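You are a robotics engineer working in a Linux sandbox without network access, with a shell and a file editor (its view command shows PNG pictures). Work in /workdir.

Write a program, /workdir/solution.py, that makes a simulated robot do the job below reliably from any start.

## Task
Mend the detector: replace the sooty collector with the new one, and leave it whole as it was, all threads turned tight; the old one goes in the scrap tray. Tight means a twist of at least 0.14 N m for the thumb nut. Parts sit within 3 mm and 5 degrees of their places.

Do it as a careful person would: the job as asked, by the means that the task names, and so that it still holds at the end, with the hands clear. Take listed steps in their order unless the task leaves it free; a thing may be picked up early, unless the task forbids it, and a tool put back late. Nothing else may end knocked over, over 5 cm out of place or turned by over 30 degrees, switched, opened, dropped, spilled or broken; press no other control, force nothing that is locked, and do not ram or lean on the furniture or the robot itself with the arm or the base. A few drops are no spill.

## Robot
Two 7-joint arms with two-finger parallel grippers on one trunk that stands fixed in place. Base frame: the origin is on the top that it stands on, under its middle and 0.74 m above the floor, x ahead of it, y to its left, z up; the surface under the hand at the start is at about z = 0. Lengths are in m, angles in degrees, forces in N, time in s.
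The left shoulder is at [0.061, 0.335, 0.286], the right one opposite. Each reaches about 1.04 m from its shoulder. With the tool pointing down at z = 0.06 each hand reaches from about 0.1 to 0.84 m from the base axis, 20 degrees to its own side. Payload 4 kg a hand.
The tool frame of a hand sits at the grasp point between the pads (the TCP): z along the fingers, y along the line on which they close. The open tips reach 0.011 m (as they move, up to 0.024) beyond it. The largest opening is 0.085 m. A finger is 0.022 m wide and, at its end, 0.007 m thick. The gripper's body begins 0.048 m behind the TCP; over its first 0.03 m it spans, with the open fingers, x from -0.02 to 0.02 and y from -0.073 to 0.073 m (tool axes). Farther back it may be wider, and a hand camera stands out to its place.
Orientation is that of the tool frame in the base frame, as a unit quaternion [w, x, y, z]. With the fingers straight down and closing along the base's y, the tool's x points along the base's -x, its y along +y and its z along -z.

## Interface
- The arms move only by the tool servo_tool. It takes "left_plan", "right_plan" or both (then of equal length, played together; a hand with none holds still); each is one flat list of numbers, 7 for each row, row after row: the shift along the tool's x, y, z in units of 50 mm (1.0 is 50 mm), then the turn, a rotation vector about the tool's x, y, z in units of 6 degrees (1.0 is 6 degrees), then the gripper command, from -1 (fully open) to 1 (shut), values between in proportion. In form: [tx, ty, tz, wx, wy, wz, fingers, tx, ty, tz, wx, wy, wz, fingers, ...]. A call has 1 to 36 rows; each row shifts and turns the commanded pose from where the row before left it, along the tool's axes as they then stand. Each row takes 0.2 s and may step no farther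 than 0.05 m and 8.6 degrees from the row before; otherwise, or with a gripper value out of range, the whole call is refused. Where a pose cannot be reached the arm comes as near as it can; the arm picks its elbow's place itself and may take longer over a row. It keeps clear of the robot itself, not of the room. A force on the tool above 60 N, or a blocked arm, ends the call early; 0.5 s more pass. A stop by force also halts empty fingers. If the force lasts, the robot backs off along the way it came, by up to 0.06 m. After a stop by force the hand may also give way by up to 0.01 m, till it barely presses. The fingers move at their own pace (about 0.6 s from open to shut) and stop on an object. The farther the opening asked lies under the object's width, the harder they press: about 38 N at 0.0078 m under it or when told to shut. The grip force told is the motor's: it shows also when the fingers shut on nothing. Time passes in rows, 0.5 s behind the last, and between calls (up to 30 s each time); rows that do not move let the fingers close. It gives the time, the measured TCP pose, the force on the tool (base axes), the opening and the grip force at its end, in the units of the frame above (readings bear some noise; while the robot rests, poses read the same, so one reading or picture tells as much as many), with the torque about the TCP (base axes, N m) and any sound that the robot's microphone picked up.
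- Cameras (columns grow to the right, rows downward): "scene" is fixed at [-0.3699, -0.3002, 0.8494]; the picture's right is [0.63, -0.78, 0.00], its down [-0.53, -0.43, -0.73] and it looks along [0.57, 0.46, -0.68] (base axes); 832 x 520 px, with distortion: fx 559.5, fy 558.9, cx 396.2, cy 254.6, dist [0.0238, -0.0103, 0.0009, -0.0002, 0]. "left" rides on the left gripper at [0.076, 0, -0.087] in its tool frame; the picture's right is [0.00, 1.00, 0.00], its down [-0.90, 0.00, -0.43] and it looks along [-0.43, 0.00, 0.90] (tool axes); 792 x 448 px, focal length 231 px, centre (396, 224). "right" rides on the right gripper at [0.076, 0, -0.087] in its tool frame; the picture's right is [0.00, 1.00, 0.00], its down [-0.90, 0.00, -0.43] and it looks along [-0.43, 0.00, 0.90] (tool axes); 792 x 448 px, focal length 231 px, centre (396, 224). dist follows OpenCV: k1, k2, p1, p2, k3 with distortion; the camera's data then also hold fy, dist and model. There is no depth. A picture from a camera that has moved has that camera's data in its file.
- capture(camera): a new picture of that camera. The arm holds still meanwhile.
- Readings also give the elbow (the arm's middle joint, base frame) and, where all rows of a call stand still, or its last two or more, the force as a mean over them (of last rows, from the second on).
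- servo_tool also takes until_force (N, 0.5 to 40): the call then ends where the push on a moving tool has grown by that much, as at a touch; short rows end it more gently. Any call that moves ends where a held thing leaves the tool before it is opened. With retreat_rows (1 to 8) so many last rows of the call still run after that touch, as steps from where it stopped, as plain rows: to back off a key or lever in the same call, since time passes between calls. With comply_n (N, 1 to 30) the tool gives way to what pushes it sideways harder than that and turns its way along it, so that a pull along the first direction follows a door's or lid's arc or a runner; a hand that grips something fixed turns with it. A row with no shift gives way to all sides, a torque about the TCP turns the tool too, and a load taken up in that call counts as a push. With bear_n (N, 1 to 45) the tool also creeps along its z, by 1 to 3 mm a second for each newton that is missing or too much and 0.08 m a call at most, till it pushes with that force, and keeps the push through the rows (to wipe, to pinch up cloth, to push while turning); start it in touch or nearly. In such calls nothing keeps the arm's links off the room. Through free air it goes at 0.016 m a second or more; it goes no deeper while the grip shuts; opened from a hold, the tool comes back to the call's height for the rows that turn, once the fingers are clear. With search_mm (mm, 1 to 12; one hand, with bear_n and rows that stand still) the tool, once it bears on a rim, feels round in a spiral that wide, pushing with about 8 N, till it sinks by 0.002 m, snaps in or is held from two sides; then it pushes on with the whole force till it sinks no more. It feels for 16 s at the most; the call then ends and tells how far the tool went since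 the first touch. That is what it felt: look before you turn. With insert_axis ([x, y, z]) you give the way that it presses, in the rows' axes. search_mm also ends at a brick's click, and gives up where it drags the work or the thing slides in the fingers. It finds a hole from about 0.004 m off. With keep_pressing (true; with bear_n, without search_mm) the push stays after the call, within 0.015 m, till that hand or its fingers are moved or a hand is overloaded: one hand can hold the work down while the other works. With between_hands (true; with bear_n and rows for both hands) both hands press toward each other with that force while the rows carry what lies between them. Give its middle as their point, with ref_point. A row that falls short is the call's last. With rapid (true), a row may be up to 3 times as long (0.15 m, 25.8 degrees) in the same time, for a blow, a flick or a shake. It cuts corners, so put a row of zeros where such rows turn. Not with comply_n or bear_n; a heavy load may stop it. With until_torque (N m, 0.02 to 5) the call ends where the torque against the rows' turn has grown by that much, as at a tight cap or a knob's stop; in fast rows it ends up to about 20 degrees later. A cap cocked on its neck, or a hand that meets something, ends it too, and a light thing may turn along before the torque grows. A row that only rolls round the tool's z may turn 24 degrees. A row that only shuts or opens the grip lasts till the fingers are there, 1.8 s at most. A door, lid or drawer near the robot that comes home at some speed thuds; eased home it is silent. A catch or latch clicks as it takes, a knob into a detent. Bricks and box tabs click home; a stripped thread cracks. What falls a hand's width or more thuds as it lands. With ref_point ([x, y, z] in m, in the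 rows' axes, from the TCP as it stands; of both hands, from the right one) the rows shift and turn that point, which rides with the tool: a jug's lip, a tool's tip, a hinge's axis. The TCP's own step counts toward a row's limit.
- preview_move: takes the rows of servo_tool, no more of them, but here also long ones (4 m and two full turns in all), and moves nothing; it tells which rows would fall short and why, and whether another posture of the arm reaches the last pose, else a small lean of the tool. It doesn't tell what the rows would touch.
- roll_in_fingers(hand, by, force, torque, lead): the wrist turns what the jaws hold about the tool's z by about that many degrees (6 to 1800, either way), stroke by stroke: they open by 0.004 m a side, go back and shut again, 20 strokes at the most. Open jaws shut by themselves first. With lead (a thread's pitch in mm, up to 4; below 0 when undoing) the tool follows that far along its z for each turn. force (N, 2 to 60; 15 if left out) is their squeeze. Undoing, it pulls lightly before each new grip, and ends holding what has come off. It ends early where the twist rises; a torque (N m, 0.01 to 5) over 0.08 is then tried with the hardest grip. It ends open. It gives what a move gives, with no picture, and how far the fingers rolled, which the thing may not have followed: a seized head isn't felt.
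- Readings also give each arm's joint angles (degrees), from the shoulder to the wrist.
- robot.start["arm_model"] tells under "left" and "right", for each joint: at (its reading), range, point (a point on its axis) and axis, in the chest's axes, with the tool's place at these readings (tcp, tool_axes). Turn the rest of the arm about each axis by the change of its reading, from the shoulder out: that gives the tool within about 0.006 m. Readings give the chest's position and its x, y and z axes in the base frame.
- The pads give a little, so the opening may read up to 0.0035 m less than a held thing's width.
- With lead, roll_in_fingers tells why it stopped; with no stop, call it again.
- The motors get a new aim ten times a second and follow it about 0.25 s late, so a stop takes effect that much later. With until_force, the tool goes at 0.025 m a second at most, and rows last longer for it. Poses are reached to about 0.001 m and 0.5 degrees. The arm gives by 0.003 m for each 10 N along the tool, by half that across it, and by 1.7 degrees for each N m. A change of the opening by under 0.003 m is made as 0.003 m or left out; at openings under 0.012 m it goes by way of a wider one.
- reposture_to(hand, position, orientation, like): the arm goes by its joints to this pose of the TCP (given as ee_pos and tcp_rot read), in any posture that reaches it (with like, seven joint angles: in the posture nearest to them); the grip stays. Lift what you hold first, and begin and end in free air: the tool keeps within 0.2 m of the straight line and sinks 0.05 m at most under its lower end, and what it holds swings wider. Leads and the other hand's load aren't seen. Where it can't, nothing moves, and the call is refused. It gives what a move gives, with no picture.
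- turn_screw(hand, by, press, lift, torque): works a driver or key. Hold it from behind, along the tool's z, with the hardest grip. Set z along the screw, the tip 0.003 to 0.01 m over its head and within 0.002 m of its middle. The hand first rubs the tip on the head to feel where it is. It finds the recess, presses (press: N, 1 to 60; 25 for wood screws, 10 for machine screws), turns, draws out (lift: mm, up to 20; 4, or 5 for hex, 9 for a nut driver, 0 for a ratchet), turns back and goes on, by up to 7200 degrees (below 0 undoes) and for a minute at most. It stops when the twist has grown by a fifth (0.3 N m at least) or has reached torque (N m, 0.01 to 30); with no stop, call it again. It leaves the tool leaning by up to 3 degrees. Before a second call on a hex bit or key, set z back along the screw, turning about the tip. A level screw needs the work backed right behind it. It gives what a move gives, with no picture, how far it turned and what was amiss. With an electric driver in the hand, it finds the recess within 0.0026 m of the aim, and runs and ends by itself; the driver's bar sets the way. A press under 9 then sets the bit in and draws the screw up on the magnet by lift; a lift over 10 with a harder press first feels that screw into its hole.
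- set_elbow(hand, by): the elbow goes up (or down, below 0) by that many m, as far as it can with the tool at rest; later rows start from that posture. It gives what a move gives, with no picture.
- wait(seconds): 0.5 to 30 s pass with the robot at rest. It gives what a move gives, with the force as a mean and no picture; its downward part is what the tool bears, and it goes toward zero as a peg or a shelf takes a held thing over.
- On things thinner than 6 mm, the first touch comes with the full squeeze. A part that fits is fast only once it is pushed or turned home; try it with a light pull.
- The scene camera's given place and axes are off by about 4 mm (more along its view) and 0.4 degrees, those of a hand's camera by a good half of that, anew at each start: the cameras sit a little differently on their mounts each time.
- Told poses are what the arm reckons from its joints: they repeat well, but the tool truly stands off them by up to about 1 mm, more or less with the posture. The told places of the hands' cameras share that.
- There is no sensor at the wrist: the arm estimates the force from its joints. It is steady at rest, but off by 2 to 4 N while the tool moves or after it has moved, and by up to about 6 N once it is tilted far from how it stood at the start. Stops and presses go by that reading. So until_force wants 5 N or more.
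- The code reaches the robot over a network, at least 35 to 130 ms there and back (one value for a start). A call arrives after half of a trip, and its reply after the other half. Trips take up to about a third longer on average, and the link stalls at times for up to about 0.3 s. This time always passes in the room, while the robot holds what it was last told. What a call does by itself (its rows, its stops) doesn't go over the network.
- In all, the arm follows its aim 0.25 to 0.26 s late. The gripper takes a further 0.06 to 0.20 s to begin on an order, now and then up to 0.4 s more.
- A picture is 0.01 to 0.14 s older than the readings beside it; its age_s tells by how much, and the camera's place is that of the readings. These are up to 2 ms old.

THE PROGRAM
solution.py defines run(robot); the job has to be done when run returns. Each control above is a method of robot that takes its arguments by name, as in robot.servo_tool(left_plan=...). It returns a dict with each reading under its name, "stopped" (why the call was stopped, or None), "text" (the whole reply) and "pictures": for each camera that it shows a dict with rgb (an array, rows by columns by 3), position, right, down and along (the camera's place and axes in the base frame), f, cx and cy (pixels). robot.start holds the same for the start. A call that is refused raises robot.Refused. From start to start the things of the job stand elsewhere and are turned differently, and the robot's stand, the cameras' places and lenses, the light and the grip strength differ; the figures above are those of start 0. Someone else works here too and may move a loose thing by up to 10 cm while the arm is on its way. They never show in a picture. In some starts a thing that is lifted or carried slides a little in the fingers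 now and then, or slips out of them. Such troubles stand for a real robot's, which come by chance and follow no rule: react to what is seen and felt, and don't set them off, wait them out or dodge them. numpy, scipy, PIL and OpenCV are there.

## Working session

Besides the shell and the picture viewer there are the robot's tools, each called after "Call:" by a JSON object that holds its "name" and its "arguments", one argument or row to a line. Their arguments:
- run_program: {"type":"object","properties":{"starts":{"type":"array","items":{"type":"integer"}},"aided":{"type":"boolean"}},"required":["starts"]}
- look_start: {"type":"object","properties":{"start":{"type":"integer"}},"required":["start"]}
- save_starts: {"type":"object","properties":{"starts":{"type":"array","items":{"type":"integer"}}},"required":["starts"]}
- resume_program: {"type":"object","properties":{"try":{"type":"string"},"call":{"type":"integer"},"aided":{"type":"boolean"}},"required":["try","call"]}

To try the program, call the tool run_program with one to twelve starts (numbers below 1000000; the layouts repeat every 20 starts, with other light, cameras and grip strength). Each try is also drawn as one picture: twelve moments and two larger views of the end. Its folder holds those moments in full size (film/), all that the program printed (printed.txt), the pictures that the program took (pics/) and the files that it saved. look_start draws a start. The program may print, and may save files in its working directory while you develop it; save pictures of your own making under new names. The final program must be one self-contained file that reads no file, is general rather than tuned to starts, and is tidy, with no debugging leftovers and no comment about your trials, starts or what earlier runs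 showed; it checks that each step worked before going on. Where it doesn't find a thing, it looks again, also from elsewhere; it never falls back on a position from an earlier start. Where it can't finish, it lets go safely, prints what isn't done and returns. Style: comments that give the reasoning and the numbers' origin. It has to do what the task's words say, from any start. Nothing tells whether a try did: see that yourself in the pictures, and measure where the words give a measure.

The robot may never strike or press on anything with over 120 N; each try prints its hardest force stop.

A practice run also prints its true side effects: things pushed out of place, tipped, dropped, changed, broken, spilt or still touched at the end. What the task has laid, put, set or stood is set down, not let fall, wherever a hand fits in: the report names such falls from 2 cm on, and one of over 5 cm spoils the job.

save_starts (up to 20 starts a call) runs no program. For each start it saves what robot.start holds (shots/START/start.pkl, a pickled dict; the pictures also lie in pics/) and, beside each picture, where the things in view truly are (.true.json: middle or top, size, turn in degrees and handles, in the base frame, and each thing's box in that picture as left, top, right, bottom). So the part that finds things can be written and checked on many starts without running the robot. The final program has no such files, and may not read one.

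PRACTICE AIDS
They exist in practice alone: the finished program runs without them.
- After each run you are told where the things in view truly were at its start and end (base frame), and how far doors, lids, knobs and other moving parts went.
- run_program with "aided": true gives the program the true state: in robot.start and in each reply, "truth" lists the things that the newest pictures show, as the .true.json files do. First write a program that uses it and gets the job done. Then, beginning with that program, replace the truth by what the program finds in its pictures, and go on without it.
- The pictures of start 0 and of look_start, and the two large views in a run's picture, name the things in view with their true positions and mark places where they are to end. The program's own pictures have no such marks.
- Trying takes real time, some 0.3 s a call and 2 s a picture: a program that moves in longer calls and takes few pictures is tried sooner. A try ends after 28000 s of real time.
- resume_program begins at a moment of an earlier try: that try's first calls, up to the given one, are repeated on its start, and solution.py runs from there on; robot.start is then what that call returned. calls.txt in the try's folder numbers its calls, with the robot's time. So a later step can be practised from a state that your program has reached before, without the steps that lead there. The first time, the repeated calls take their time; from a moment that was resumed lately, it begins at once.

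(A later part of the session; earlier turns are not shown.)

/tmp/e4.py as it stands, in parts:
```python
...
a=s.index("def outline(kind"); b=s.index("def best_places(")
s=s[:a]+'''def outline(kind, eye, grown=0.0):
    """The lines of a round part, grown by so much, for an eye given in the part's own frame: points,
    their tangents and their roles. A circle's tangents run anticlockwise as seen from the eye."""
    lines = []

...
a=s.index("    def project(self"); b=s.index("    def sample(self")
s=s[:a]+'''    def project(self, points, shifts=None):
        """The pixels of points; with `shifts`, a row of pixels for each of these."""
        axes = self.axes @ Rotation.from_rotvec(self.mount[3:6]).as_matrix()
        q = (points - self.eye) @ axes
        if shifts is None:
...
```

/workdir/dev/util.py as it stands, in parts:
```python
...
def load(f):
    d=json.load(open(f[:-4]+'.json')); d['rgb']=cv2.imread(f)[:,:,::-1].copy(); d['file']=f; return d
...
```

Call:
{"name": "run_program", "arguments": {
  "starts": [551,552,553,554,555,556,557,558,559,561,566,570]
}}

```text
start 551: the program ran to its end; ended at 1156 s after 636 calls; force stops 0; side effects: none; picture: runs/068_start551/film.png
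truly, at the start (base frame, m): new collector middle [0.271, 0.095, 0.022], turned -38.0 degrees; detector chimney middle [0.138, 0.135, 0.083], turned -90.0 degrees; clamp plate middle [0.138, 0.135, 0.085], turned -90.0 degrees; thumb nut middle [0.138, 0.185, 0.097], turned -90.0 degrees; thumb nut middle [0.138, 0.085, 0.097], turned -90.0 degrees; scrap tray top [0.118, -0.165, 0.004], turned -90.0 degrees; leaflet middle [0.456, 0.137, 0.133], turned -94.0 degrees; scrap tray middle [0.118, -0.165, 0.013], turned -90.0 degrees
truly, at the end (base frame, m): new collector middle [0.137, 0.135, 0.07], turned -38.0 degrees; detector chimney middle [0.138, 0.135, 0.083], turned -90.0 degrees; clamp plate middle [0.138, 0.135, 0.085], turned -90.0 degrees; thumb nut middle [0.138, 0.185, 0.097], turned -80.0 degrees; thumb nut middle [0.138, 0.085, 0.097], turned -18.0 degrees; sooty collector middle [0.12, -0.137, 0.026], turned -85.0 degrees; scrap tray top [0.118, -0.165, 0.004], turned -90.0 degrees; scrap tray middle [0.118, -0.165, 0.013], turned -90.0 degrees; leaflet middle [0.456, 0.137, 0.133], turned -94.0 degrees
The collector is replaced, both nuts are tight and the old collector is in the tray.

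start 552: the program ran to its end; ended at 1084 s after 588 calls; force stops 0; side effects: none; picture: runs/068_start552/film.png
truly, at the start (base frame, m): new collector middle [0.066, 0.241, 0.022], turned -53.0 degrees; detector chimney middle [0.138, 0.135, 0.083], turned -90.0 degrees; clamp plate middle [0.138, 0.135, 0.085], turned -90.0 degrees; thumb nut middle [0.138, 0.185, 0.097], turned -90.0 degrees; thumb nut middle [0.138, 0.085, 0.097], turned -90.0 degrees; scrap tray top [0.174, -0.056, 0.004], turned 145.0 degrees; leaflet middle [0.464, 0.118, 0.133], turned -101.0 degrees; scrap tray middle [0.174, -0.056, 0.013], turned 145.0 degrees
truly, at the end (base frame, m): detector chimney middle [0.138, 0.136, 0.083], turned -89.0 degrees; clamp plate middle [0.139, 0.136, 0.085], turned -90.0 degrees; thumb nut middle [0.138, 0.185, 0.097], turned -52.0 degrees; thumb nut middle [0.138, 0.085, 0.097], turned 8.0 degrees; sooty collector middle [0.173, -0.058, 0.026], turned -91.0 degrees; scrap tray top [0.174, -0.056, 0.004], turned 145.0 degrees; scrap tray middle [0.174, -0.056, 0.013], turned 145.0 degrees; leaflet middle [0.464, 0.118, 0.133], turned -101.0 degrees
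The collector is replaced, both nuts are tight and the old collector is in the tray.

start 553: the program ran to its end; ended at 1448 s after 785 calls; force stops 0; side effects: none; picture: runs/068_start553/film.png
truly, at the start (base frame, m): new collector middle [0.084, 0.199, 0.022], turned 22.0 degrees; detector chimney middle [0.138, 0.085, 0.083], turned -90.0 degrees; clamp plate middle [0.138, 0.085, 0.085], turned -90.0 degrees; thumb nut middle [0.138, 0.135, 0.097], turned -90.0 degrees; thumb nut middle [0.138, 0.035, 0.097], turned -90.0 degrees; scrap tray top [0.137, -0.103, 0.004], turned 73.0 degrees; leaflet middle [0.446, 0.186, 0.133], turned -84.0 degrees
truly, at the end (base frame, m): detector chimney middle [0.138, 0.085, 0.083], turned -93.0 degrees; clamp plate middle [0.139, 0.085, 0.085], turned -90.0 degrees; thumb nut middle [0.138, 0.135, 0.097], turned 178.0 degrees; thumb nut middle [0.138, 0.035, 0.097], turned 157.0 degrees; sooty collector middle [0.143, -0.078, 0.026], turned -90.0 degrees; scrap tray top [0.137, -0.103, 0.004], turned 73.0 degrees; scrap tray middle [0.137, -0.103, 0.013], turned 73.0 degrees; leaflet middle [0.446, 0.186, 0.133], turned -84.0 degrees
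The collector is replaced, both nuts are tight and the old collector is in the tray.

start 554: the program ran to its end; ended at 1048 s after 591 calls; force stops 0; side effects: none; picture: runs/068_start554/film.png
truly, at the start (base frame, m): new collector middle [0.174, 0.26, 0.022], turned 28.0 degrees; detector chimney middle [0.138, 0.135, 0.083], turned -90.0 degrees; clamp plate middle [0.138, 0.135, 0.085], turned -90.0 degrees; thumb nut middle [0.138, 0.185, 0.097], turned -90.0 degrees; thumb nut middle [0.138, 0.085, 0.097], turned -90.0 degrees; scrap tray top [0.118, -0.165, 0.004], turned -90.0 degrees; leaflet middle [0.343, 0.192, 0.133], turned -91.0 degrees
truly, at the end (base frame, m): detector chimney middle [0.138, 0.136, 0.083], turned -90.0 degrees; clamp plate middle [0.138, 0.136, 0.085], turned -91.0 degrees; thumb nut middle [0.138, 0.185, 0.097], turned -85.0 degrees; thumb nut middle [0.138, 0.085, 0.097], turned 40.0 degrees; sooty collector middle [0.117, -0.138, 0.026], turned -30.0 degrees; scrap tray top [0.118, -0.165, 0.004], turned -90.0 degrees; scrap tray middle [0.118, -0.165, 0.013], turned -90.0 degrees; leaflet middle [0.343, 0.192, 0.133], turned -91.0 degrees
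The collector is replaced, both nuts are tight and the old collector is in the tray.

start 555: the program ran to its end; ended at 1260 s after 797 calls; force stops 0; side effects: none; picture: runs/068_start555/film.png
truly, at the start (base frame, m): new collector middle [0.162, 0.089, 0.022], turned 103.0 degrees; detector chimney middle [0.038, 0.135, 0.083], turned -90.0 degrees; clamp plate middle [0.038, 0.135, 0.085], turned -90.0 degrees; thumb nut middle [0.038, 0.185, 0.097], turned -90.0 degrees; thumb nut middle [0.038, 0.085, 0.097], turned -90.0 degrees; scrap tray top [0.018, -0.165, 0.004], turned -90.0 degrees; leaflet middle [0.346, 0.171, 0.133], turned -107.0 degrees
truly, at the end (base frame, m): detector chimney middle [0.038, 0.136, 0.083], turned -90.0 degrees; clamp plate middle [0.039, 0.136, 0.085], turned -90.0 degrees; thumb nut middle [0.038, 0.185, 0.097], turned -19.0 degrees; thumb nut middle [0.038, 0.085, 0.097], turned -110.0 degrees; sooty collector middle [0.031, -0.137, 0.026], turned -60.0 degrees; scrap tray top [0.018, -0.165, 0.004], turned -90.0 degrees; scrap tray middle [0.018, -0.165, 0.013], turned -90.0 degrees; leaflet middle [0.346, 0.171, 0.133], turned -107.0 degrees
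The collector is replaced, both nuts are tight and the old collector is in the tray.

start 556: the program ran to its end; ended at 1259 s after 830 calls; force stops 0; side effects: none; picture: runs/068_start556/film.png
truly, at the start (base frame, m): new collector middle [0.158, -0.009, 0.022], turned 64.0 degrees; detector chimney middle [0.138, 0.185, 0.083], turned -90.0 degrees; clamp plate middle [0.138, 0.185, 0.085], turned -90.0 degrees; thumb nut middle [0.138, 0.235, 0.097], turned -90.0 degrees; thumb nut middle [0.138, 0.135, 0.097], turned -90.0 degrees; scrap tray top [0.118, -0.115, 0.004], turned -90.0 degrees; leaflet middle [0.359, 0.214, 0.133], turned -101.0 degrees; scrap tray middle [0.118, -0.115, 0.013], turned -90.0 degrees
truly, at the end (base frame, m): detector chimney middle [0.138, 0.186, 0.083], turned -90.0 degrees; clamp plate middle [0.138, 0.186, 0.085], turned -91.0 degrees; thumb nut middle [0.138, 0.235, 0.097], turned 89.0 degrees; thumb nut middle [0.138, 0.135, 0.097], turned -62.0 degrees; sooty collector middle [0.117, -0.089, 0.026], turned 180.0 degrees; scrap tray top [0.118, -0.115, 0.004], turned -90.0 degrees; scrap tray middle [0.118, -0.115, 0.013], turned -90.0 degrees; leaflet middle [0.359, 0.214, 0.133], turned -101.0 degrees
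The collector is replaced, both nuts are tight and the old collector is in the tray.

start 557: the program ran to its end; ended at 1400 s after 804 calls; force stops 0; side effects: none; picture: runs/068_start557/film.png
truly, at the start (base frame, m): new collector middle [0.261, 0.187, 0.022], turned -62.0 degrees; detector chimney middle [0.138, 0.135, 0.083], turned -90.0 degrees; clamp plate middle [0.138, 0.135, 0.085], turned -90.0 degrees; thumb nut middle [0.138, 0.185, 0.097], turned -90.0 degrees; thumb nut middle [0.138, 0.085, 0.097], turned -90.0 degrees; scrap tray top [0.192, -0.032, 0.004], turned -84.0 degrees; leaflet middle [0.456, 0.194, 0.133], turned -103.0 degrees; scrap tray middle [0.192, -0.032, 0.013], turned -84.0 degrees
truly, at the end (base frame, m): new collector middle [0.138, 0.136, 0.07], turned -120.0 degrees; detector chimney middle [0.138, 0.136, 0.083], turned 74.0 degrees; clamp plate middle [0.138, 0.136, 0.085], turned -91.0 degrees; thumb nut middle [0.138, 0.185, 0.097], turned -59.0 degrees; thumb nut middle [0.138, 0.085, 0.097], turned -69.0 degrees; sooty collector middle [0.191, -0.033, 0.026], turned -123.0 degrees; scrap tray top [0.192, -0.032, 0.004], turned -84.0 degrees; scrap tray middle [0.192, -0.032, 0.013], turned -84.0 degrees; leaflet middle [0.456, 0.194, 0.133], turned -103.0 degrees
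The collector is replaced, both nuts are tight and the old collector is in the tray.

start 558: the program ran to its end; ended at 1026 s after 567 calls; force stops 0; side effects: none; picture: runs/068_start558/film.png
truly, at the start (base frame, m): new collector middle [0.087, 0.068, 0.022], turned 124.0 degrees; detector chimney middle [0.138, 0.135, 0.083], turned -90.0 degrees; clamp plate middle [0.138, 0.135, 0.085], turned -90.0 degrees; thumb nut middle [0.138, 0.185, 0.097], turned -90.0 degrees; thumb nut middle [0.138, 0.085, 0.097], turned -90.0 degrees; scrap tray top [0.118, -0.165, 0.004], turned -90.0 degrees; leaflet middle [0.426, 0.1, 0.133], turned -84.0 degrees
truly, at the end (base frame, m): detector chimney middle [0.138, 0.136, 0.083], turned -90.0 degrees; clamp plate middle [0.139, 0.136, 0.085], turned -90.0 degrees; thumb nut middle [0.138, 0.185, 0.097], turned -72.0 degrees; thumb nut middle [0.138, 0.085, 0.097], turned -45.0 degrees; sooty collector middle [0.118, -0.137, 0.026], turned -90.0 degrees; scrap tray top [0.118, -0.165, 0.004], turned -90.0 degrees; scrap tray middle [0.118, -0.165, 0.013], turned -90.0 degrees; leaflet middle [0.426, 0.1, 0.133], turned -84.0 degrees
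The collector is replaced, both nuts are tight and the old collector is in the tray.

start 559: the program ran to its end; ended at 1242 s after 740 calls; force stops 0; side effects: none; picture: runs/068_start559/film.png
truly, at the start (base frame, m): new collector middle [0.148, 0.03, 0.022], turned 59.0 degrees; detector chimney middle [0.062, -0.135, 0.083], turned 90.0 degrees; clamp plate middle [0.062, -0.135, 0.085], turned 90.0 degrees; thumb nut middle [0.062, -0.185, 0.097], turned 90.0 degrees; thumb nut middle [0.062, -0.085, 0.097], turned 90.0 degrees; sooty collector middle [0.062, -0.135, 0.07], turned 90.0 degrees; scrap tray top [0.082, 0.165, 0.004], turned 90.0 degrees
truly, at the end (base frame, m): new collector middle [0.062, -0.135, 0.07], turned 59.0 degrees; detector chimney middle [0.062, -0.136, 0.083], turned 85.0 degrees; clamp plate middle [0.062, -0.136, 0.085], turned 90.0 degrees; thumb nut middle [0.062, -0.185, 0.097], turned 97.0 degrees; thumb nut middle [0.062, -0.085, 0.097], turned 119.0 degrees; sooty collector middle [0.08, 0.135, 0.026], turned 30.0 degrees; scrap tray top [0.082, 0.165, 0.004], turned 90.0 degrees; scrap tray middle [0.082, 0.165, 0.013], turned 90.0 degrees; leaflet middle [-0.239, -0.089, 0.133], turned 93.0 degrees
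The collector is replaced, both nuts are tight and the old collector is in the tray.

start 561: the program ran to its end; ended at 1312 s after 810 calls; force stops 0; side effects: none; picture: runs/068_start561/film.png
truly, at the start (base frame, m): new collector middle [0.115, 0.117, 0.022], turned -140.0 degrees; detector chimney middle [0.038, 0.135, 0.083], turned -90.0 degrees; clamp plate middle [0.038, 0.135, 0.085], turned -90.0 degrees; thumb nut middle [0.038, 0.185, 0.097], turned -90.0 degrees; thumb nut middle [0.038, 0.085, 0.097], turned -90.0 degrees; scrap tray top [0.018, -0.165, 0.004], turned -90.0 degrees; leaflet middle [0.309, 0.256, 0.133], turned -93.0 degrees
truly, at the end (base frame, m): new collector middle [0.038, 0.135, 0.07], turned -140.0 degrees; detector chimney middle [0.038, 0.136, 0.083], turned -90.0 degrees; clamp plate middle [0.038, 0.136, 0.085], turned -91.0 degrees; thumb nut middle [0.038, 0.185, 0.097], turned -32.0 degrees; thumb nut middle [0.038, 0.085, 0.097], turned -73.0 degrees; sooty collector middle [0.034, -0.137, 0.026], turned -60.0 degrees; scrap tray top [0.018, -0.165, 0.004], turned -90.0 degrees; scrap tray middle [0.018, -0.165, 0.013], turned -90.0 degrees
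The collector is replaced, both nuts are tight and the old collector is in the tray.

start 566: the program ran to its end; ended at 1108 s after 620 calls; force stops 0; side effects: none; picture: runs/068_start566/film.png
truly, at the start (base frame, m): new collector middle [0.091, -0.031, 0.022], turned -75.0 degrees; detector chimney middle [0.138, 0.135, 0.083], turned -90.0 degrees; clamp plate middle [0.138, 0.135, 0.085], turned -90.0 degrees; thumb nut middle [0.138, 0.185, 0.097], turned -90.0 degrees; thumb nut middle [0.138, 0.085, 0.097], turned -90.0 degrees; scrap tray top [0.118, -0.165, 0.004], turned -90.0 degrees; leaflet middle [0.304, 0.086, 0.133], turned -86.0 degrees; scrap tray middle [0.118, -0.165, 0.013], turned -90.0 degrees
truly, at the end (base frame, m): detector chimney middle [0.138, 0.136, 0.083], turned -90.0 degrees; clamp plate middle [0.138, 0.136, 0.085], turned -91.0 degrees; thumb nut middle [0.138, 0.185, 0.097], turned -104.0 degrees; thumb nut middle [0.138, 0.085, 0.097], turned -20.0 degrees; sooty collector middle [0.117, -0.137, 0.026], turned -105.0 degrees; scrap tray top [0.118, -0.165, 0.004], turned -90.0 degrees; scrap tray middle [0.118, -0.165, 0.013], turned -90.0 degrees; leaflet middle [0.304, 0.086, 0.133], turned -86.0 degrees
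The collector is replaced, both nuts are tight and the old collector is in the tray.

start 570: the program ran to its end; ended at 1422 s after 891 calls; force stops 0; side effects: none; picture: runs/068_start570/film.png
truly, at the start (base frame, m): new collector middle [0.045, -0.105, 0.022], turned 128.0 degrees; detector chimney middle [0.138, 0.185, 0.083], turned -90.0 degrees; clamp plate middle [0.138, 0.185, 0.085], turned -90.0 degrees; thumb nut middle [0.138, 0.235, 0.097], turned -90.0 degrees; thumb nut middle [0.138, 0.135, 0.097], turned -90.0 degrees; scrap tray top [0.181, -0.021, 0.004], turned -95.0 degrees; leaflet middle [0.42, 0.073, 0.133], turned -87.0 degrees; scrap tray middle [0.181, -0.021, 0.013], turned -95.0 degrees
truly, at the end (base frame, m): detector chimney middle [0.138, 0.186, 0.083], turned 149.0 degrees; clamp plate middle [0.139, 0.186, 0.085], turned 90.0 degrees; thumb nut middle [0.138, 0.235, 0.097], turned -152.0 degrees; thumb nut middle [0.138, 0.135, 0.097], turned -5.0 degrees; sooty collector middle [0.18, -0.022, 0.026], turned -90.0 degrees; scrap tray top [0.181, -0.021, 0.004], turned -95.0 degrees; scrap tray middle [0.181, -0.021, 0.013], turned -95.0 degrees; leaflet middle [0.42, 0.073, 0.133], turned -87.0 degrees
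The collector is replaced, both nuts are tight and the old collector is in the tray.
```

```bash
cd /workdir; md5sum solution.py; python - <<'E'
from PIL import Image, ImageDraw
import glob,json,numpy as np
runs=sorted(glob.glob('runs/068_start*'))
W=Image.new('RGB',(4*480,3*360))
for i,r in enumerate(runs):
    f=sorted(glob.glob(r+'/film/*.png'))[-1]
    im=Image.open(r+'/film.png').convert('RGB').crop((640,615,1280,985)).resize((480,277))
    W.paste(im,((i%4)*480,(i//4)*360+20)); ImageDraw.Draw(W).text(((i%4)*480+4,(i//4)*360+4),r[-3:],fill='yellow')
    print(r[-3:],len(glob.glob(r+'/pics/*.png')),'pictures')
W.save('/tmp/a.png')
E
for r in 066_start521 066_start516 066_start512; do echo $r; awk '/STEP screwing on the second/,0' runs/$r/log.txt | grep "twist\|STEP" | cut -c1-175 | awk '/STEP/{print;next} {a[NR]=$0} /torque|stopped/{print} ' | cut -c1-190 | tail -9; grep "twist" runs/$r/log.txt | tail -3 | cut -c1-120; done
```

```text
2de85a5de9fc86f20194a9a63761b21c  solution.py
551 53 pictures
552 49 pictures
553 73 pictures
554 47 pictures
555 47 pictures
556 47 pictures
557 67 pictures
558 47 pictures
559 53 pictures
561 52 pictures
566 49 pictures
570 64 pictures
066_start521
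664 t=1051     = twist 141.000 -> 23.141 stopped in row 3 (right hand): the torque grew by the amount asked; the commanded pose is  21.600 (-0.110 -0.300 -0.150) 
704 t=1125     = twist 141.000 -> 26.231 stopped in row 3 (right hand): the torque grew by the amount asked; the commanded pose is  21.200 (0.000 -0.100 -0.240) 
708 t=1130     = twist 141.000 -> 19.013 stopped in row 3 (right hand): the torque grew by the amount asked; the commanded pose is  21.200 (-0.140 -0.160 0.080) 
712 t=1134     = twist 141.000 -> 8.032 stopped in row 3 (right hand): the torque grew by the amount asked; the commanded pose is  21.200 (-0.270 -0.280 -0.250) 
731 t=1162 STEP tightening the first nut
745 t=1182   = twist 94.000 -> 10.536 stopped in row 3 (right hand): the torque grew by the amount asked; the commanded pose is  21.200 (-0.220 -0.040 0.100) 
749 t=1186   = twist 94.000 -> 44.219 stopped in row 4 (right hand): the torque grew by the amount asked; the commanded pose is  21.600 (-0.530 -0.510 -0.160) 
753 t=1191   = twist 94.000 -> 11.365 stopped in row 3 (right hand): the torque grew by the amount asked; the commanded pose is  21.200 (-0.070 -0.340 -0.230) 
776 t=1220 STEP checking the scrap tray
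761 t=1201   = twist 90.000 -> 90.020  21.600 (-0.150 -0.280 0.080) 
765 t=1207   = twist 90.000 -> 90.273  21.600 (-0.090 -0.030 0.260) 
769 t=1213   = twist 90.000 -> 89.908  21.600 (-0.460 -0.110 0.150) 
066_start516
673 t=1116     = twist 94.000 -> 12.647 stopped in row 3 (right hand): the torque grew by the amount asked; the commanded pose is  21.100 (-0.060 0.230 -0.230) 
677 t=1121     = twist 94.000 -> 17.099 stopped in row 3 (right hand): the torque grew by the amount asked; the commanded pose is  21.500 (-0.280 0.290 0.050) 
681 t=1125     = twist 94.000 -> 15.515 stopped in row 3 (right hand): the torque grew by the amount asked; the commanded pose is  21.100 (-0.270 0.190 -0.200) 
704 t=1157 STEP tightening the first nut
716 t=1176   = twist 188.000 -> 167.814 stopped in row 9 (right hand): the torque grew by the amount asked; the commanded pose is  21.100 (-0.340 0.250 0.000) 
720 t=1182   = twist 188.000 -> 18.328 stopped in row 3 (right hand): the torque grew by the amount asked; the commanded pose is  21.500 (-0.050 0.120 -0.080) 
724 t=1186   = twist 188.000 -> 21.652 stopped in row 3 (right hand): the torque grew by the amount asked; the commanded pose is  21.500 (0.040 0.170 -0.250) 
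728 t=1190   = twist 188.000 -> 18.554 stopped in row 3 (right hand): the torque grew by the amount asked; the commanded pose is  21.500 (0.000 0.090 -0.020) 
743 t=1213 STEP checking the scrap tray
728 t=1190   = twist 188.000 -> 18.554 stopped in row 3 (right hand): the torque grew by the amount asked; the commanded
732 t=1196   = twist 180.000 -> 179.777  22.100 (0.070 0.330 0.190) 
736 t=1204   = twist 180.000 -> 180.112  22.100 (-0.360 0.240 0.130) 
066_start512
519 t=987     = twist 188.000 -> 134.089 stopped in row 8 (right hand): the torque grew by the amount asked; the commanded pose is  21.100 (-0.110 0.060 -0.200) 
523 t=993     = twist 188.000 -> 28.900 stopped in row 3 (right hand): the torque grew by the amount asked; the commanded pose is  21.100 (0.230 0.210 -0.320) 
527 t=998     = twist 188.000 -> 22.383 stopped in row 3 (right hand): the torque grew by the amount asked; the commanded pose is  21.100 (-0.020 0.250 -0.330) 
531 t=1002     = twist 188.000 -> 1.341 stopped in row 2 (right hand): the torque grew by the amount asked; the commanded pose is  21.600 (0.060 -0.020 -0.250) 
546 t=1028 STEP tightening the first nut
556 t=1039   = twist 188.000 -> 16.604 stopped in row 3 (right hand): the torque grew by the amount asked; the commanded pose is  21.600 (-0.170 0.050 -0.090) 
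560 t=1043   = twist 188.000 -> 15.918 stopped in row 3 (right hand): the torque grew by the amount asked; the commanded pose is  21.100 (0.080 0.060 -0.200) 
564 t=1048   = twist 188.000 -> 18.469 stopped in row 3 (right hand): the torque grew by the amount asked; the commanded pose is  21.600 (0.080 0.010 -0.150) 
579 t=1071 STEP checking the scrap tray
564 t=1048   = twist 188.000 -> 18.469 stopped in row 3 (right hand): the torque grew by the amount asked; the commanded
568 t=1054   = twist 180.000 -> 180.000  22.000 (0.010 0.070 -0.010) 
572 t=1062   = twist 180.000 -> 180.254  22.000 (0.080 0.190 0.040) 
```

View /tmp/a.png

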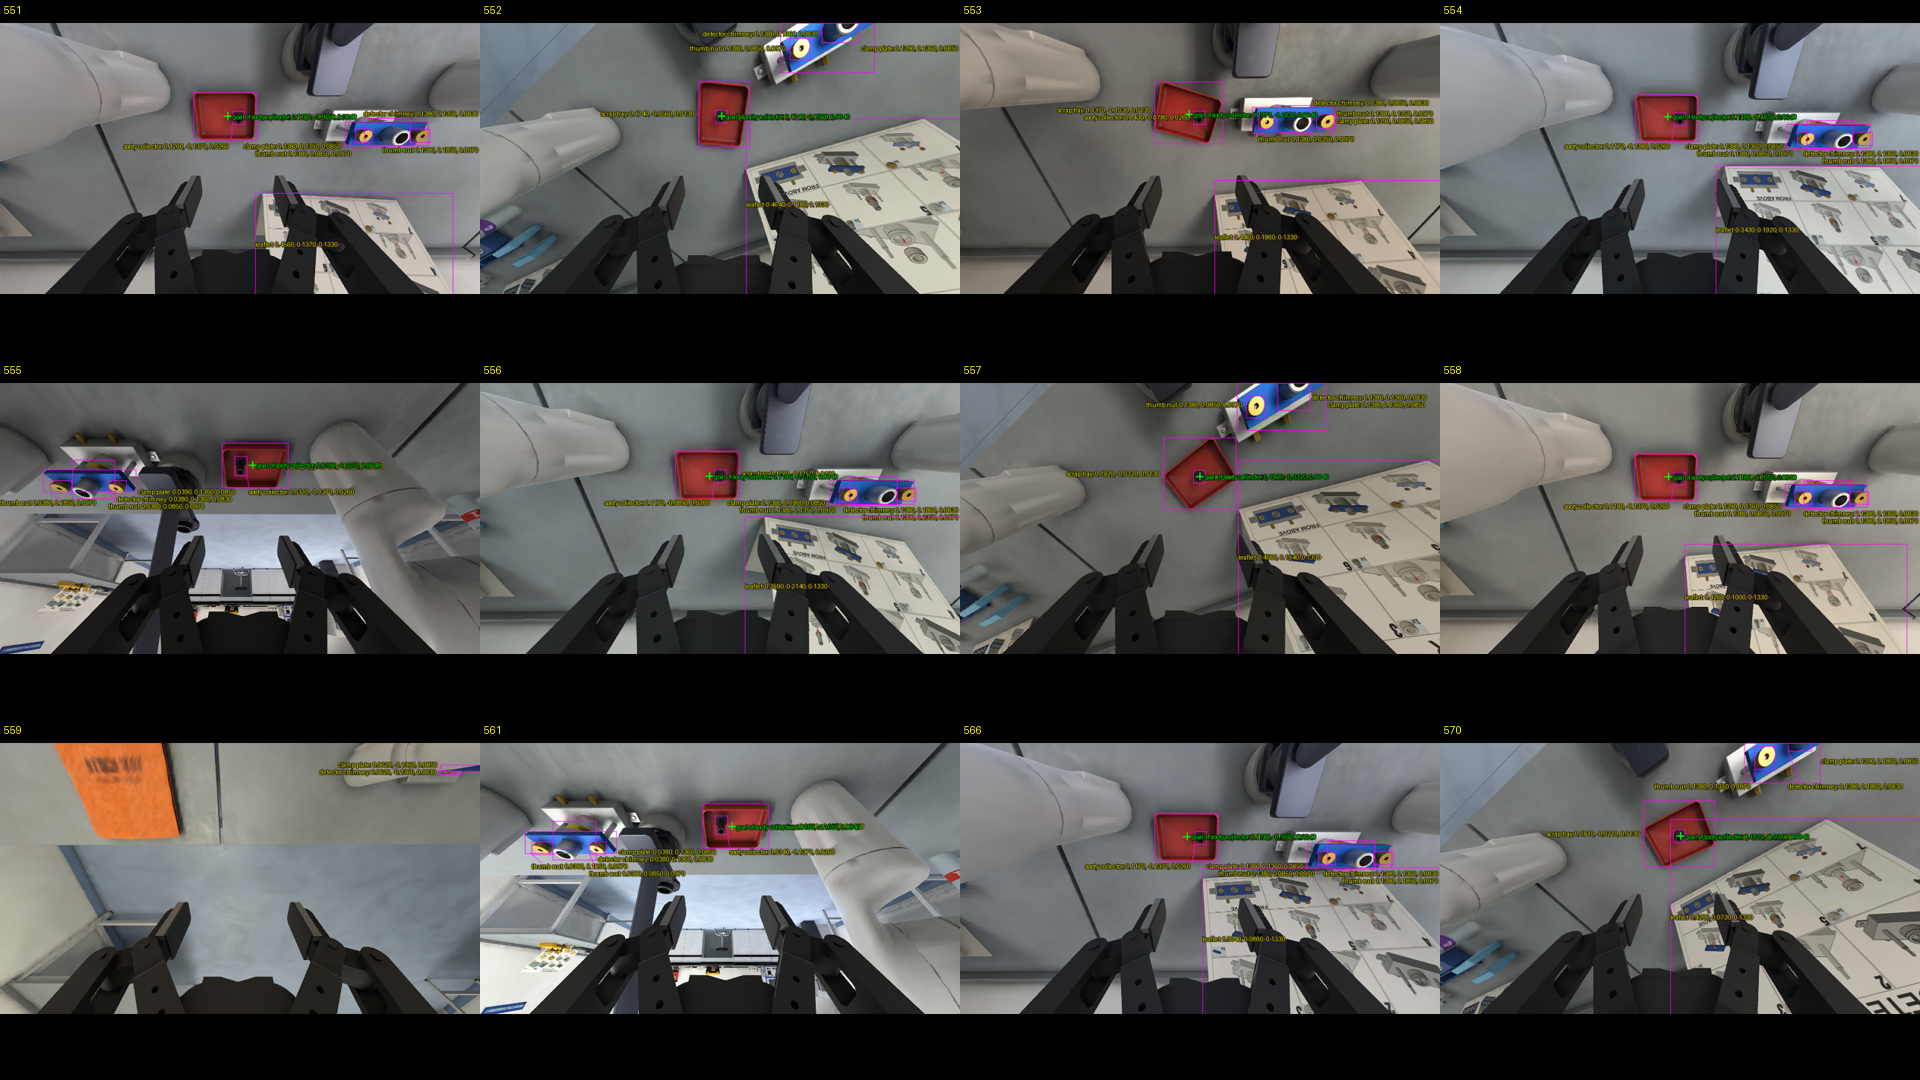

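```bash
cd /workdir; python - <<'E'
import json,glob,numpy as np
for s,side in ((551,'right'),(553,'right'),(557,'right'),(559,'left'),(561,'right'),(570,'right')):
    out=[]
    for f in sorted(glob.glob(f'runs/068_start{s}/pics/*_{side}.json'),key=lambda f:int(f.split('/')[-1].split('_')[0]))[6:]:
        n=int(f.split('/')[-1].split('_')[0])
        j=json.load(open(f)); p=np.array(j['position']); r,d,a=(np.array(j[k]) for k in('right','down','along'))
        x=-0.9*d-0.43*a; z=-0.43*d+0.9*a; x/=np.linalg.norm(x); z/=np.linalg.norm(z)
        t=(p-0.076*x+0.087*z)*100; pitch=np.degrees(np.arctan2(x[2],-z[2]))
        out.append('%d:(%.0f,%.0f,%.0f%s)'%(n,*t,'' if abs(pitch)<3 else ' p%.0f'%pitch))
    print(s,' '.join(out)); print()
E
```

```text
551 31:(24,9,10) 36:(27,7,10) 45:(14,8,17) 132:(14,18,17) 210:(14,13,15) 226:(14,13,16) 243:(14,13,13) 259:(14,14,14 p-12) 269:(12,-14,12 p-12) 276:(13,-13,16 p-15) 280:(27,9,9) 285:(27,9,4) 292:(14,13,13) 297:(14,13,9) 305:(20,28,8) 309:(20,28,3) 316:(14,13,14) 321:(14,13,8) 329:(24,15,11) 333:(24,15,6) 340:(14,13,19) 346:(14,13,11) 353:(24,-2,7) 357:(24,-2,2) 364:(14,13,16) 377:(14,11,18) 382:(11,13,19) 386:(14,13,15) 400:(24,-2,7) 405:(24,-3,3) 412:(14,13,16) 417:(14,13,10) 424:(3,15,8) 429:(3,15,3) 438:(14,8,14) 443:(14,8,12) 524:(14,8,12) 532:(24,22,8) 536:(24,22,3) 545:(14,18,15) 550:(14,18,12) 627:(14,18,12) 636:(14,8,17) 681:(14,8,12) 687:(14,-14,19)

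553 31:(6,19,10) 37:(10,18,10) 46:(14,4,17) 131:(14,14,17) 209:(14,9,15) 225:(14,9,16) 241:(14,9,13) 258:(14,9,14) 267:(14,-8,11) 275:(14,-10,16) 280:(8,20,9) 284:(8,20,4) 292:(14,9,13) 297:(14,9,9) 304:(19,23,7) 308:(19,23,3) 319:(17,14,22) 323:(18,17,7) 327:(15,19,7) 333:(17,19,8) 337:(17,19,3) 344:(14,9,14) 349:(14,9,8) 357:(3,10,11) 361:(3,11,6) 368:(14,9,19) 375:(14,9,11) 382:(27,-4,7) 386:(27,-4,3) 393:(14,9,16) 399:(14,9,11) 406:(24,17,8) 410:(24,17,3) 422:(26,16,22) 427:(22,-1,22) 431:(30,11,7 p15) 442:(33,12,8 p-30) 451:(34,11,8 p-24) 457:(28,8,22) 461:(23,2,8) 465:(21,3,8 p-15) 474:(33,11,8 p36) 494:(25,13,22) 499:(21,-2,22) 503:(27,15,8) 507:(30,17,8) 525:(27,17,8) 546:(24,16,8 p24) 552:(23,15,8 p24) 575:(25,-7,8) 579:(25,-7,3) 589:(14,4,14) 594:(14,4,12) 674:(14,4,12) 681:(21,4,8) 686:(21,4,3) 696:(14,14,14) 705:(24,17,8) 709:(24,17,3) 718:(14,14,14) 724:(14,14,12) 796:(14,14,12) 805:(14,4,17) 833:(14,4,12) 840:(17,-8,16)

557 31:(24,19,10) 36:(26,16,10) 45:(14,9,17) 130:(14,18,17) 209:(14,13,15) 226:(14,13,16) 239:(25,8,25) 243:(32,18,11 p-15) 248:(28,15,9 p15) 256:(32,18,8 p24) 285:(31,-20,8 p-24) 290:(29,-16,10) 295:(32,-21,10) 303:(32,-17,8 p-30) 332:(14,13,14) 336:(27,16,10) 340:(24,17,10) 345:(26,21,10) 349:(30,20,10) 353:(14,13,14) 369:(14,13,14) 378:(19,-3,11) 386:(19,-6,16) 394:(28,21,8 p48) 453:(10,-14,8 p54) 492:(17,31,9) 496:(17,31,4) 504:(14,13,13) 509:(14,14,9) 516:(25,10,8) 520:(25,10,3) 527:(14,13,14) 533:(14,13,8) 540:(28,-15,11) 544:(29,-15,6) 551:(14,13,19) 556:(14,14,11) 564:(24,31,7) 568:(24,31,2) 578:(24,23,21 p15) 582:(28,28,7) 586:(25,30,7) 591:(28,30,7) 595:(28,30,3) 603:(14,14,16) 608:(14,14,11) 615:(4,14,8) 619:(5,14,3) 628:(14,9,14) 633:(14,8,12) 714:(14,9,12) 721:(1,20,8) 725:(1,20,3) 734:(14,18,15) 740:(14,18,12) 812:(14,19,12) 821:(14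,8,17) 854:(14,8,12) 860:(21,-5,16)

559 31:(12,3,10) 36:(15,6,10) 45:(6,-19,17) 197:(6,-9,17) 274:(6,-14,16) 290:(6,-14,16) 306:(6,-14,14) 322:(7,-14,14 p-18) 331:(8,13,12 p-18) 339:(9,13,17 p-15) 344:(15,3,9) 348:(15,3,4) 356:(6,-14,13) 366:(24,-22,9) 371:(24,-22,4) 378:(6,-14,13) 383:(6,-14,9) 391:(14,-20,8) 395:(14,-20,3) 402:(6,-14,14) 407:(6,-14,9) 415:(14,-4,11) 419:(14,-4,6) 426:(6,-14,19) 431:(6,-14,11) 439:(24,-7,7) 443:(24,-7,2) 450:(6,-14,16) 456:(6,-14,10) 464:(16,-11,8) 468:(16,-11,3) 477:(6,-19,15) 486:(16,-4,8) 491:(16,-4,3) 500:(6,-19,15) 505:(6,-19,12) 652:(6,-19,12) 659:(19,-17,8) 663:(19,-17,3) 672:(6,-9,14) 677:(6,-9,12) 750:(6,-9,12) 759:(6,-19,17) 787:(6,-18,12) 794:(9,13,17 p-15)

561 33:(13,10,10) 38:(9,12,13) 47:(4,9,17) 202:(4,19,17) 341:(4,13,15) 357:(4,14,16) 373:(4,13,14) 390:(4,14,14 p-18) 399:(4,-14,12 p-18) 406:(1,-15,22) 412:(12,12,9) 416:(12,12,4) 423:(4,13,13) 430:(4,13,9) 437:(18,14,8) 441:(17,14,3) 448:(4,13,14) 454:(4,14,9) 461:(13,2,11) 465:(13,2,6) 472:(4,14,19) 478:(4,14,11) 485:(29,-12,8) 489:(29,-12,2) 496:(4,13,16) 501:(4,14,10) 509:(13,22,8) 513:(12,21,3) 522:(4,9,15) 527:(4,8,12) 670:(4,8,12) 677:(19,-4,8) 681:(19,-4,2) 689:(21,-5,22) 694:(21,-5,7) 698:(18,-6,7) 703:(19,-4,8) 707:(19,-4,3) 716:(4,19,14) 721:(4,19,12) 814:(4,19,12) 823:(4,9,17) 856:(4,8,12) 867:(11,-14,18 p-30)

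570 31:(2,-9,16) 47:(12,-10,8 p30) 68:(14,14,17) 163:(14,24,17) 340:(14,19,15) 353:(23,12,22) 357:(24,11,7) 361:(27,12,7) 366:(25,13,7) 371:(25,13,2) 385:(14,19,16) 397:(3,8,25) 402:(3,9,13) 406:(7,9,13) 411:(4,11,11) 415:(4,11,6) 429:(14,19,13) 445:(14,19,14) 454:(18,-2,11) 462:(18,-4,16) 466:(5,-10,9 p-6) 470:(5,-10,4 p-6) 485:(27,7,9) 489:(27,7,4) 496:(14,19,13) 501:(14,19,9) 508:(24,25,8) 513:(24,25,3) 520:(14,19,14) 525:(14,19,8) 532:(5,10,11) 536:(5,11,6) 544:(14,19,19) 549:(14,19,11) 556:(24,14,7) 560:(24,14,2) 570:(22,11,22) 575:(23,11,7) 579:(26,12,7) 584:(24,13,7) 588:(24,13,2) 595:(14,19,16) 600:(14,19,10) 608:(3,19,8) 612:(3,19,3) 621:(14,14,14) 626:(14,14,12) 707:(14,14,12) 714:(22,30,8) 718:(22,30,3) 731:(14,24,15) 737:(14,24,12) 902:(14,24,12) 913:(14,14,17) 942:(14,14,12) 948:(20,-3,16)
```

```bash
cd /workdir; python - <<'E'
from PIL import Image, ImageDraw
L=[(551,382),(553,323),(553,431),(553,503),(557,243),(557,336),(557,582),(561,694),(570,357),(570,402),(570,575),(553,705)]
W=Image.new('RGB',(3*640,4*300))
for i,(s,n) in enumerate(L):
    im=Image.open(f'runs/068_start{s}/pics/{n:03d}_right.png').convert('RGB').crop((156,40,636,265)).resize((640,300))
    ImageDraw.Draw(im).text((4,4),f'{s}:{n}',fill='red'); W.paste(im,((i%3)*640,(i//3)*300))
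W.save('/tmp/a.png')
E
```

```text
(no output)
```

View /tmp/a.png

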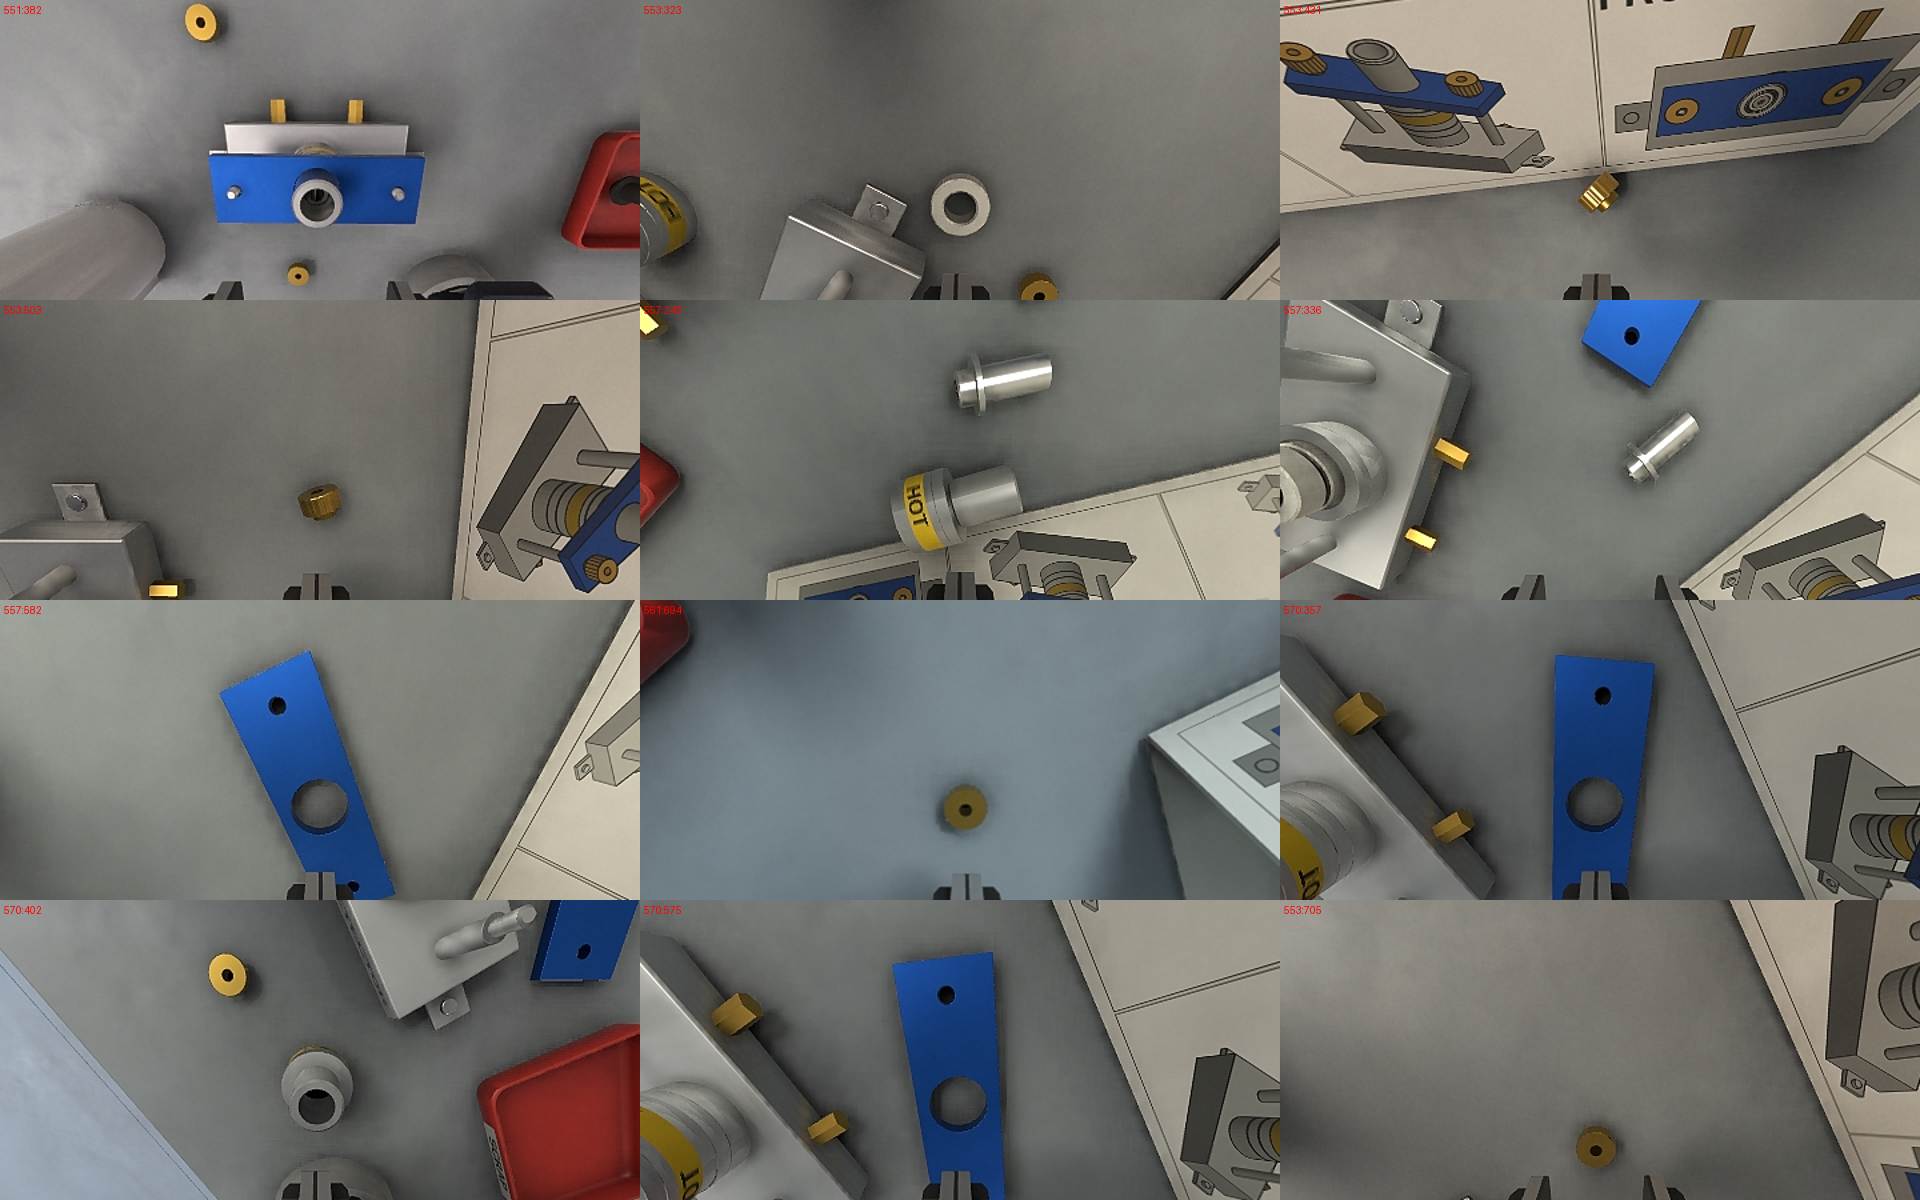

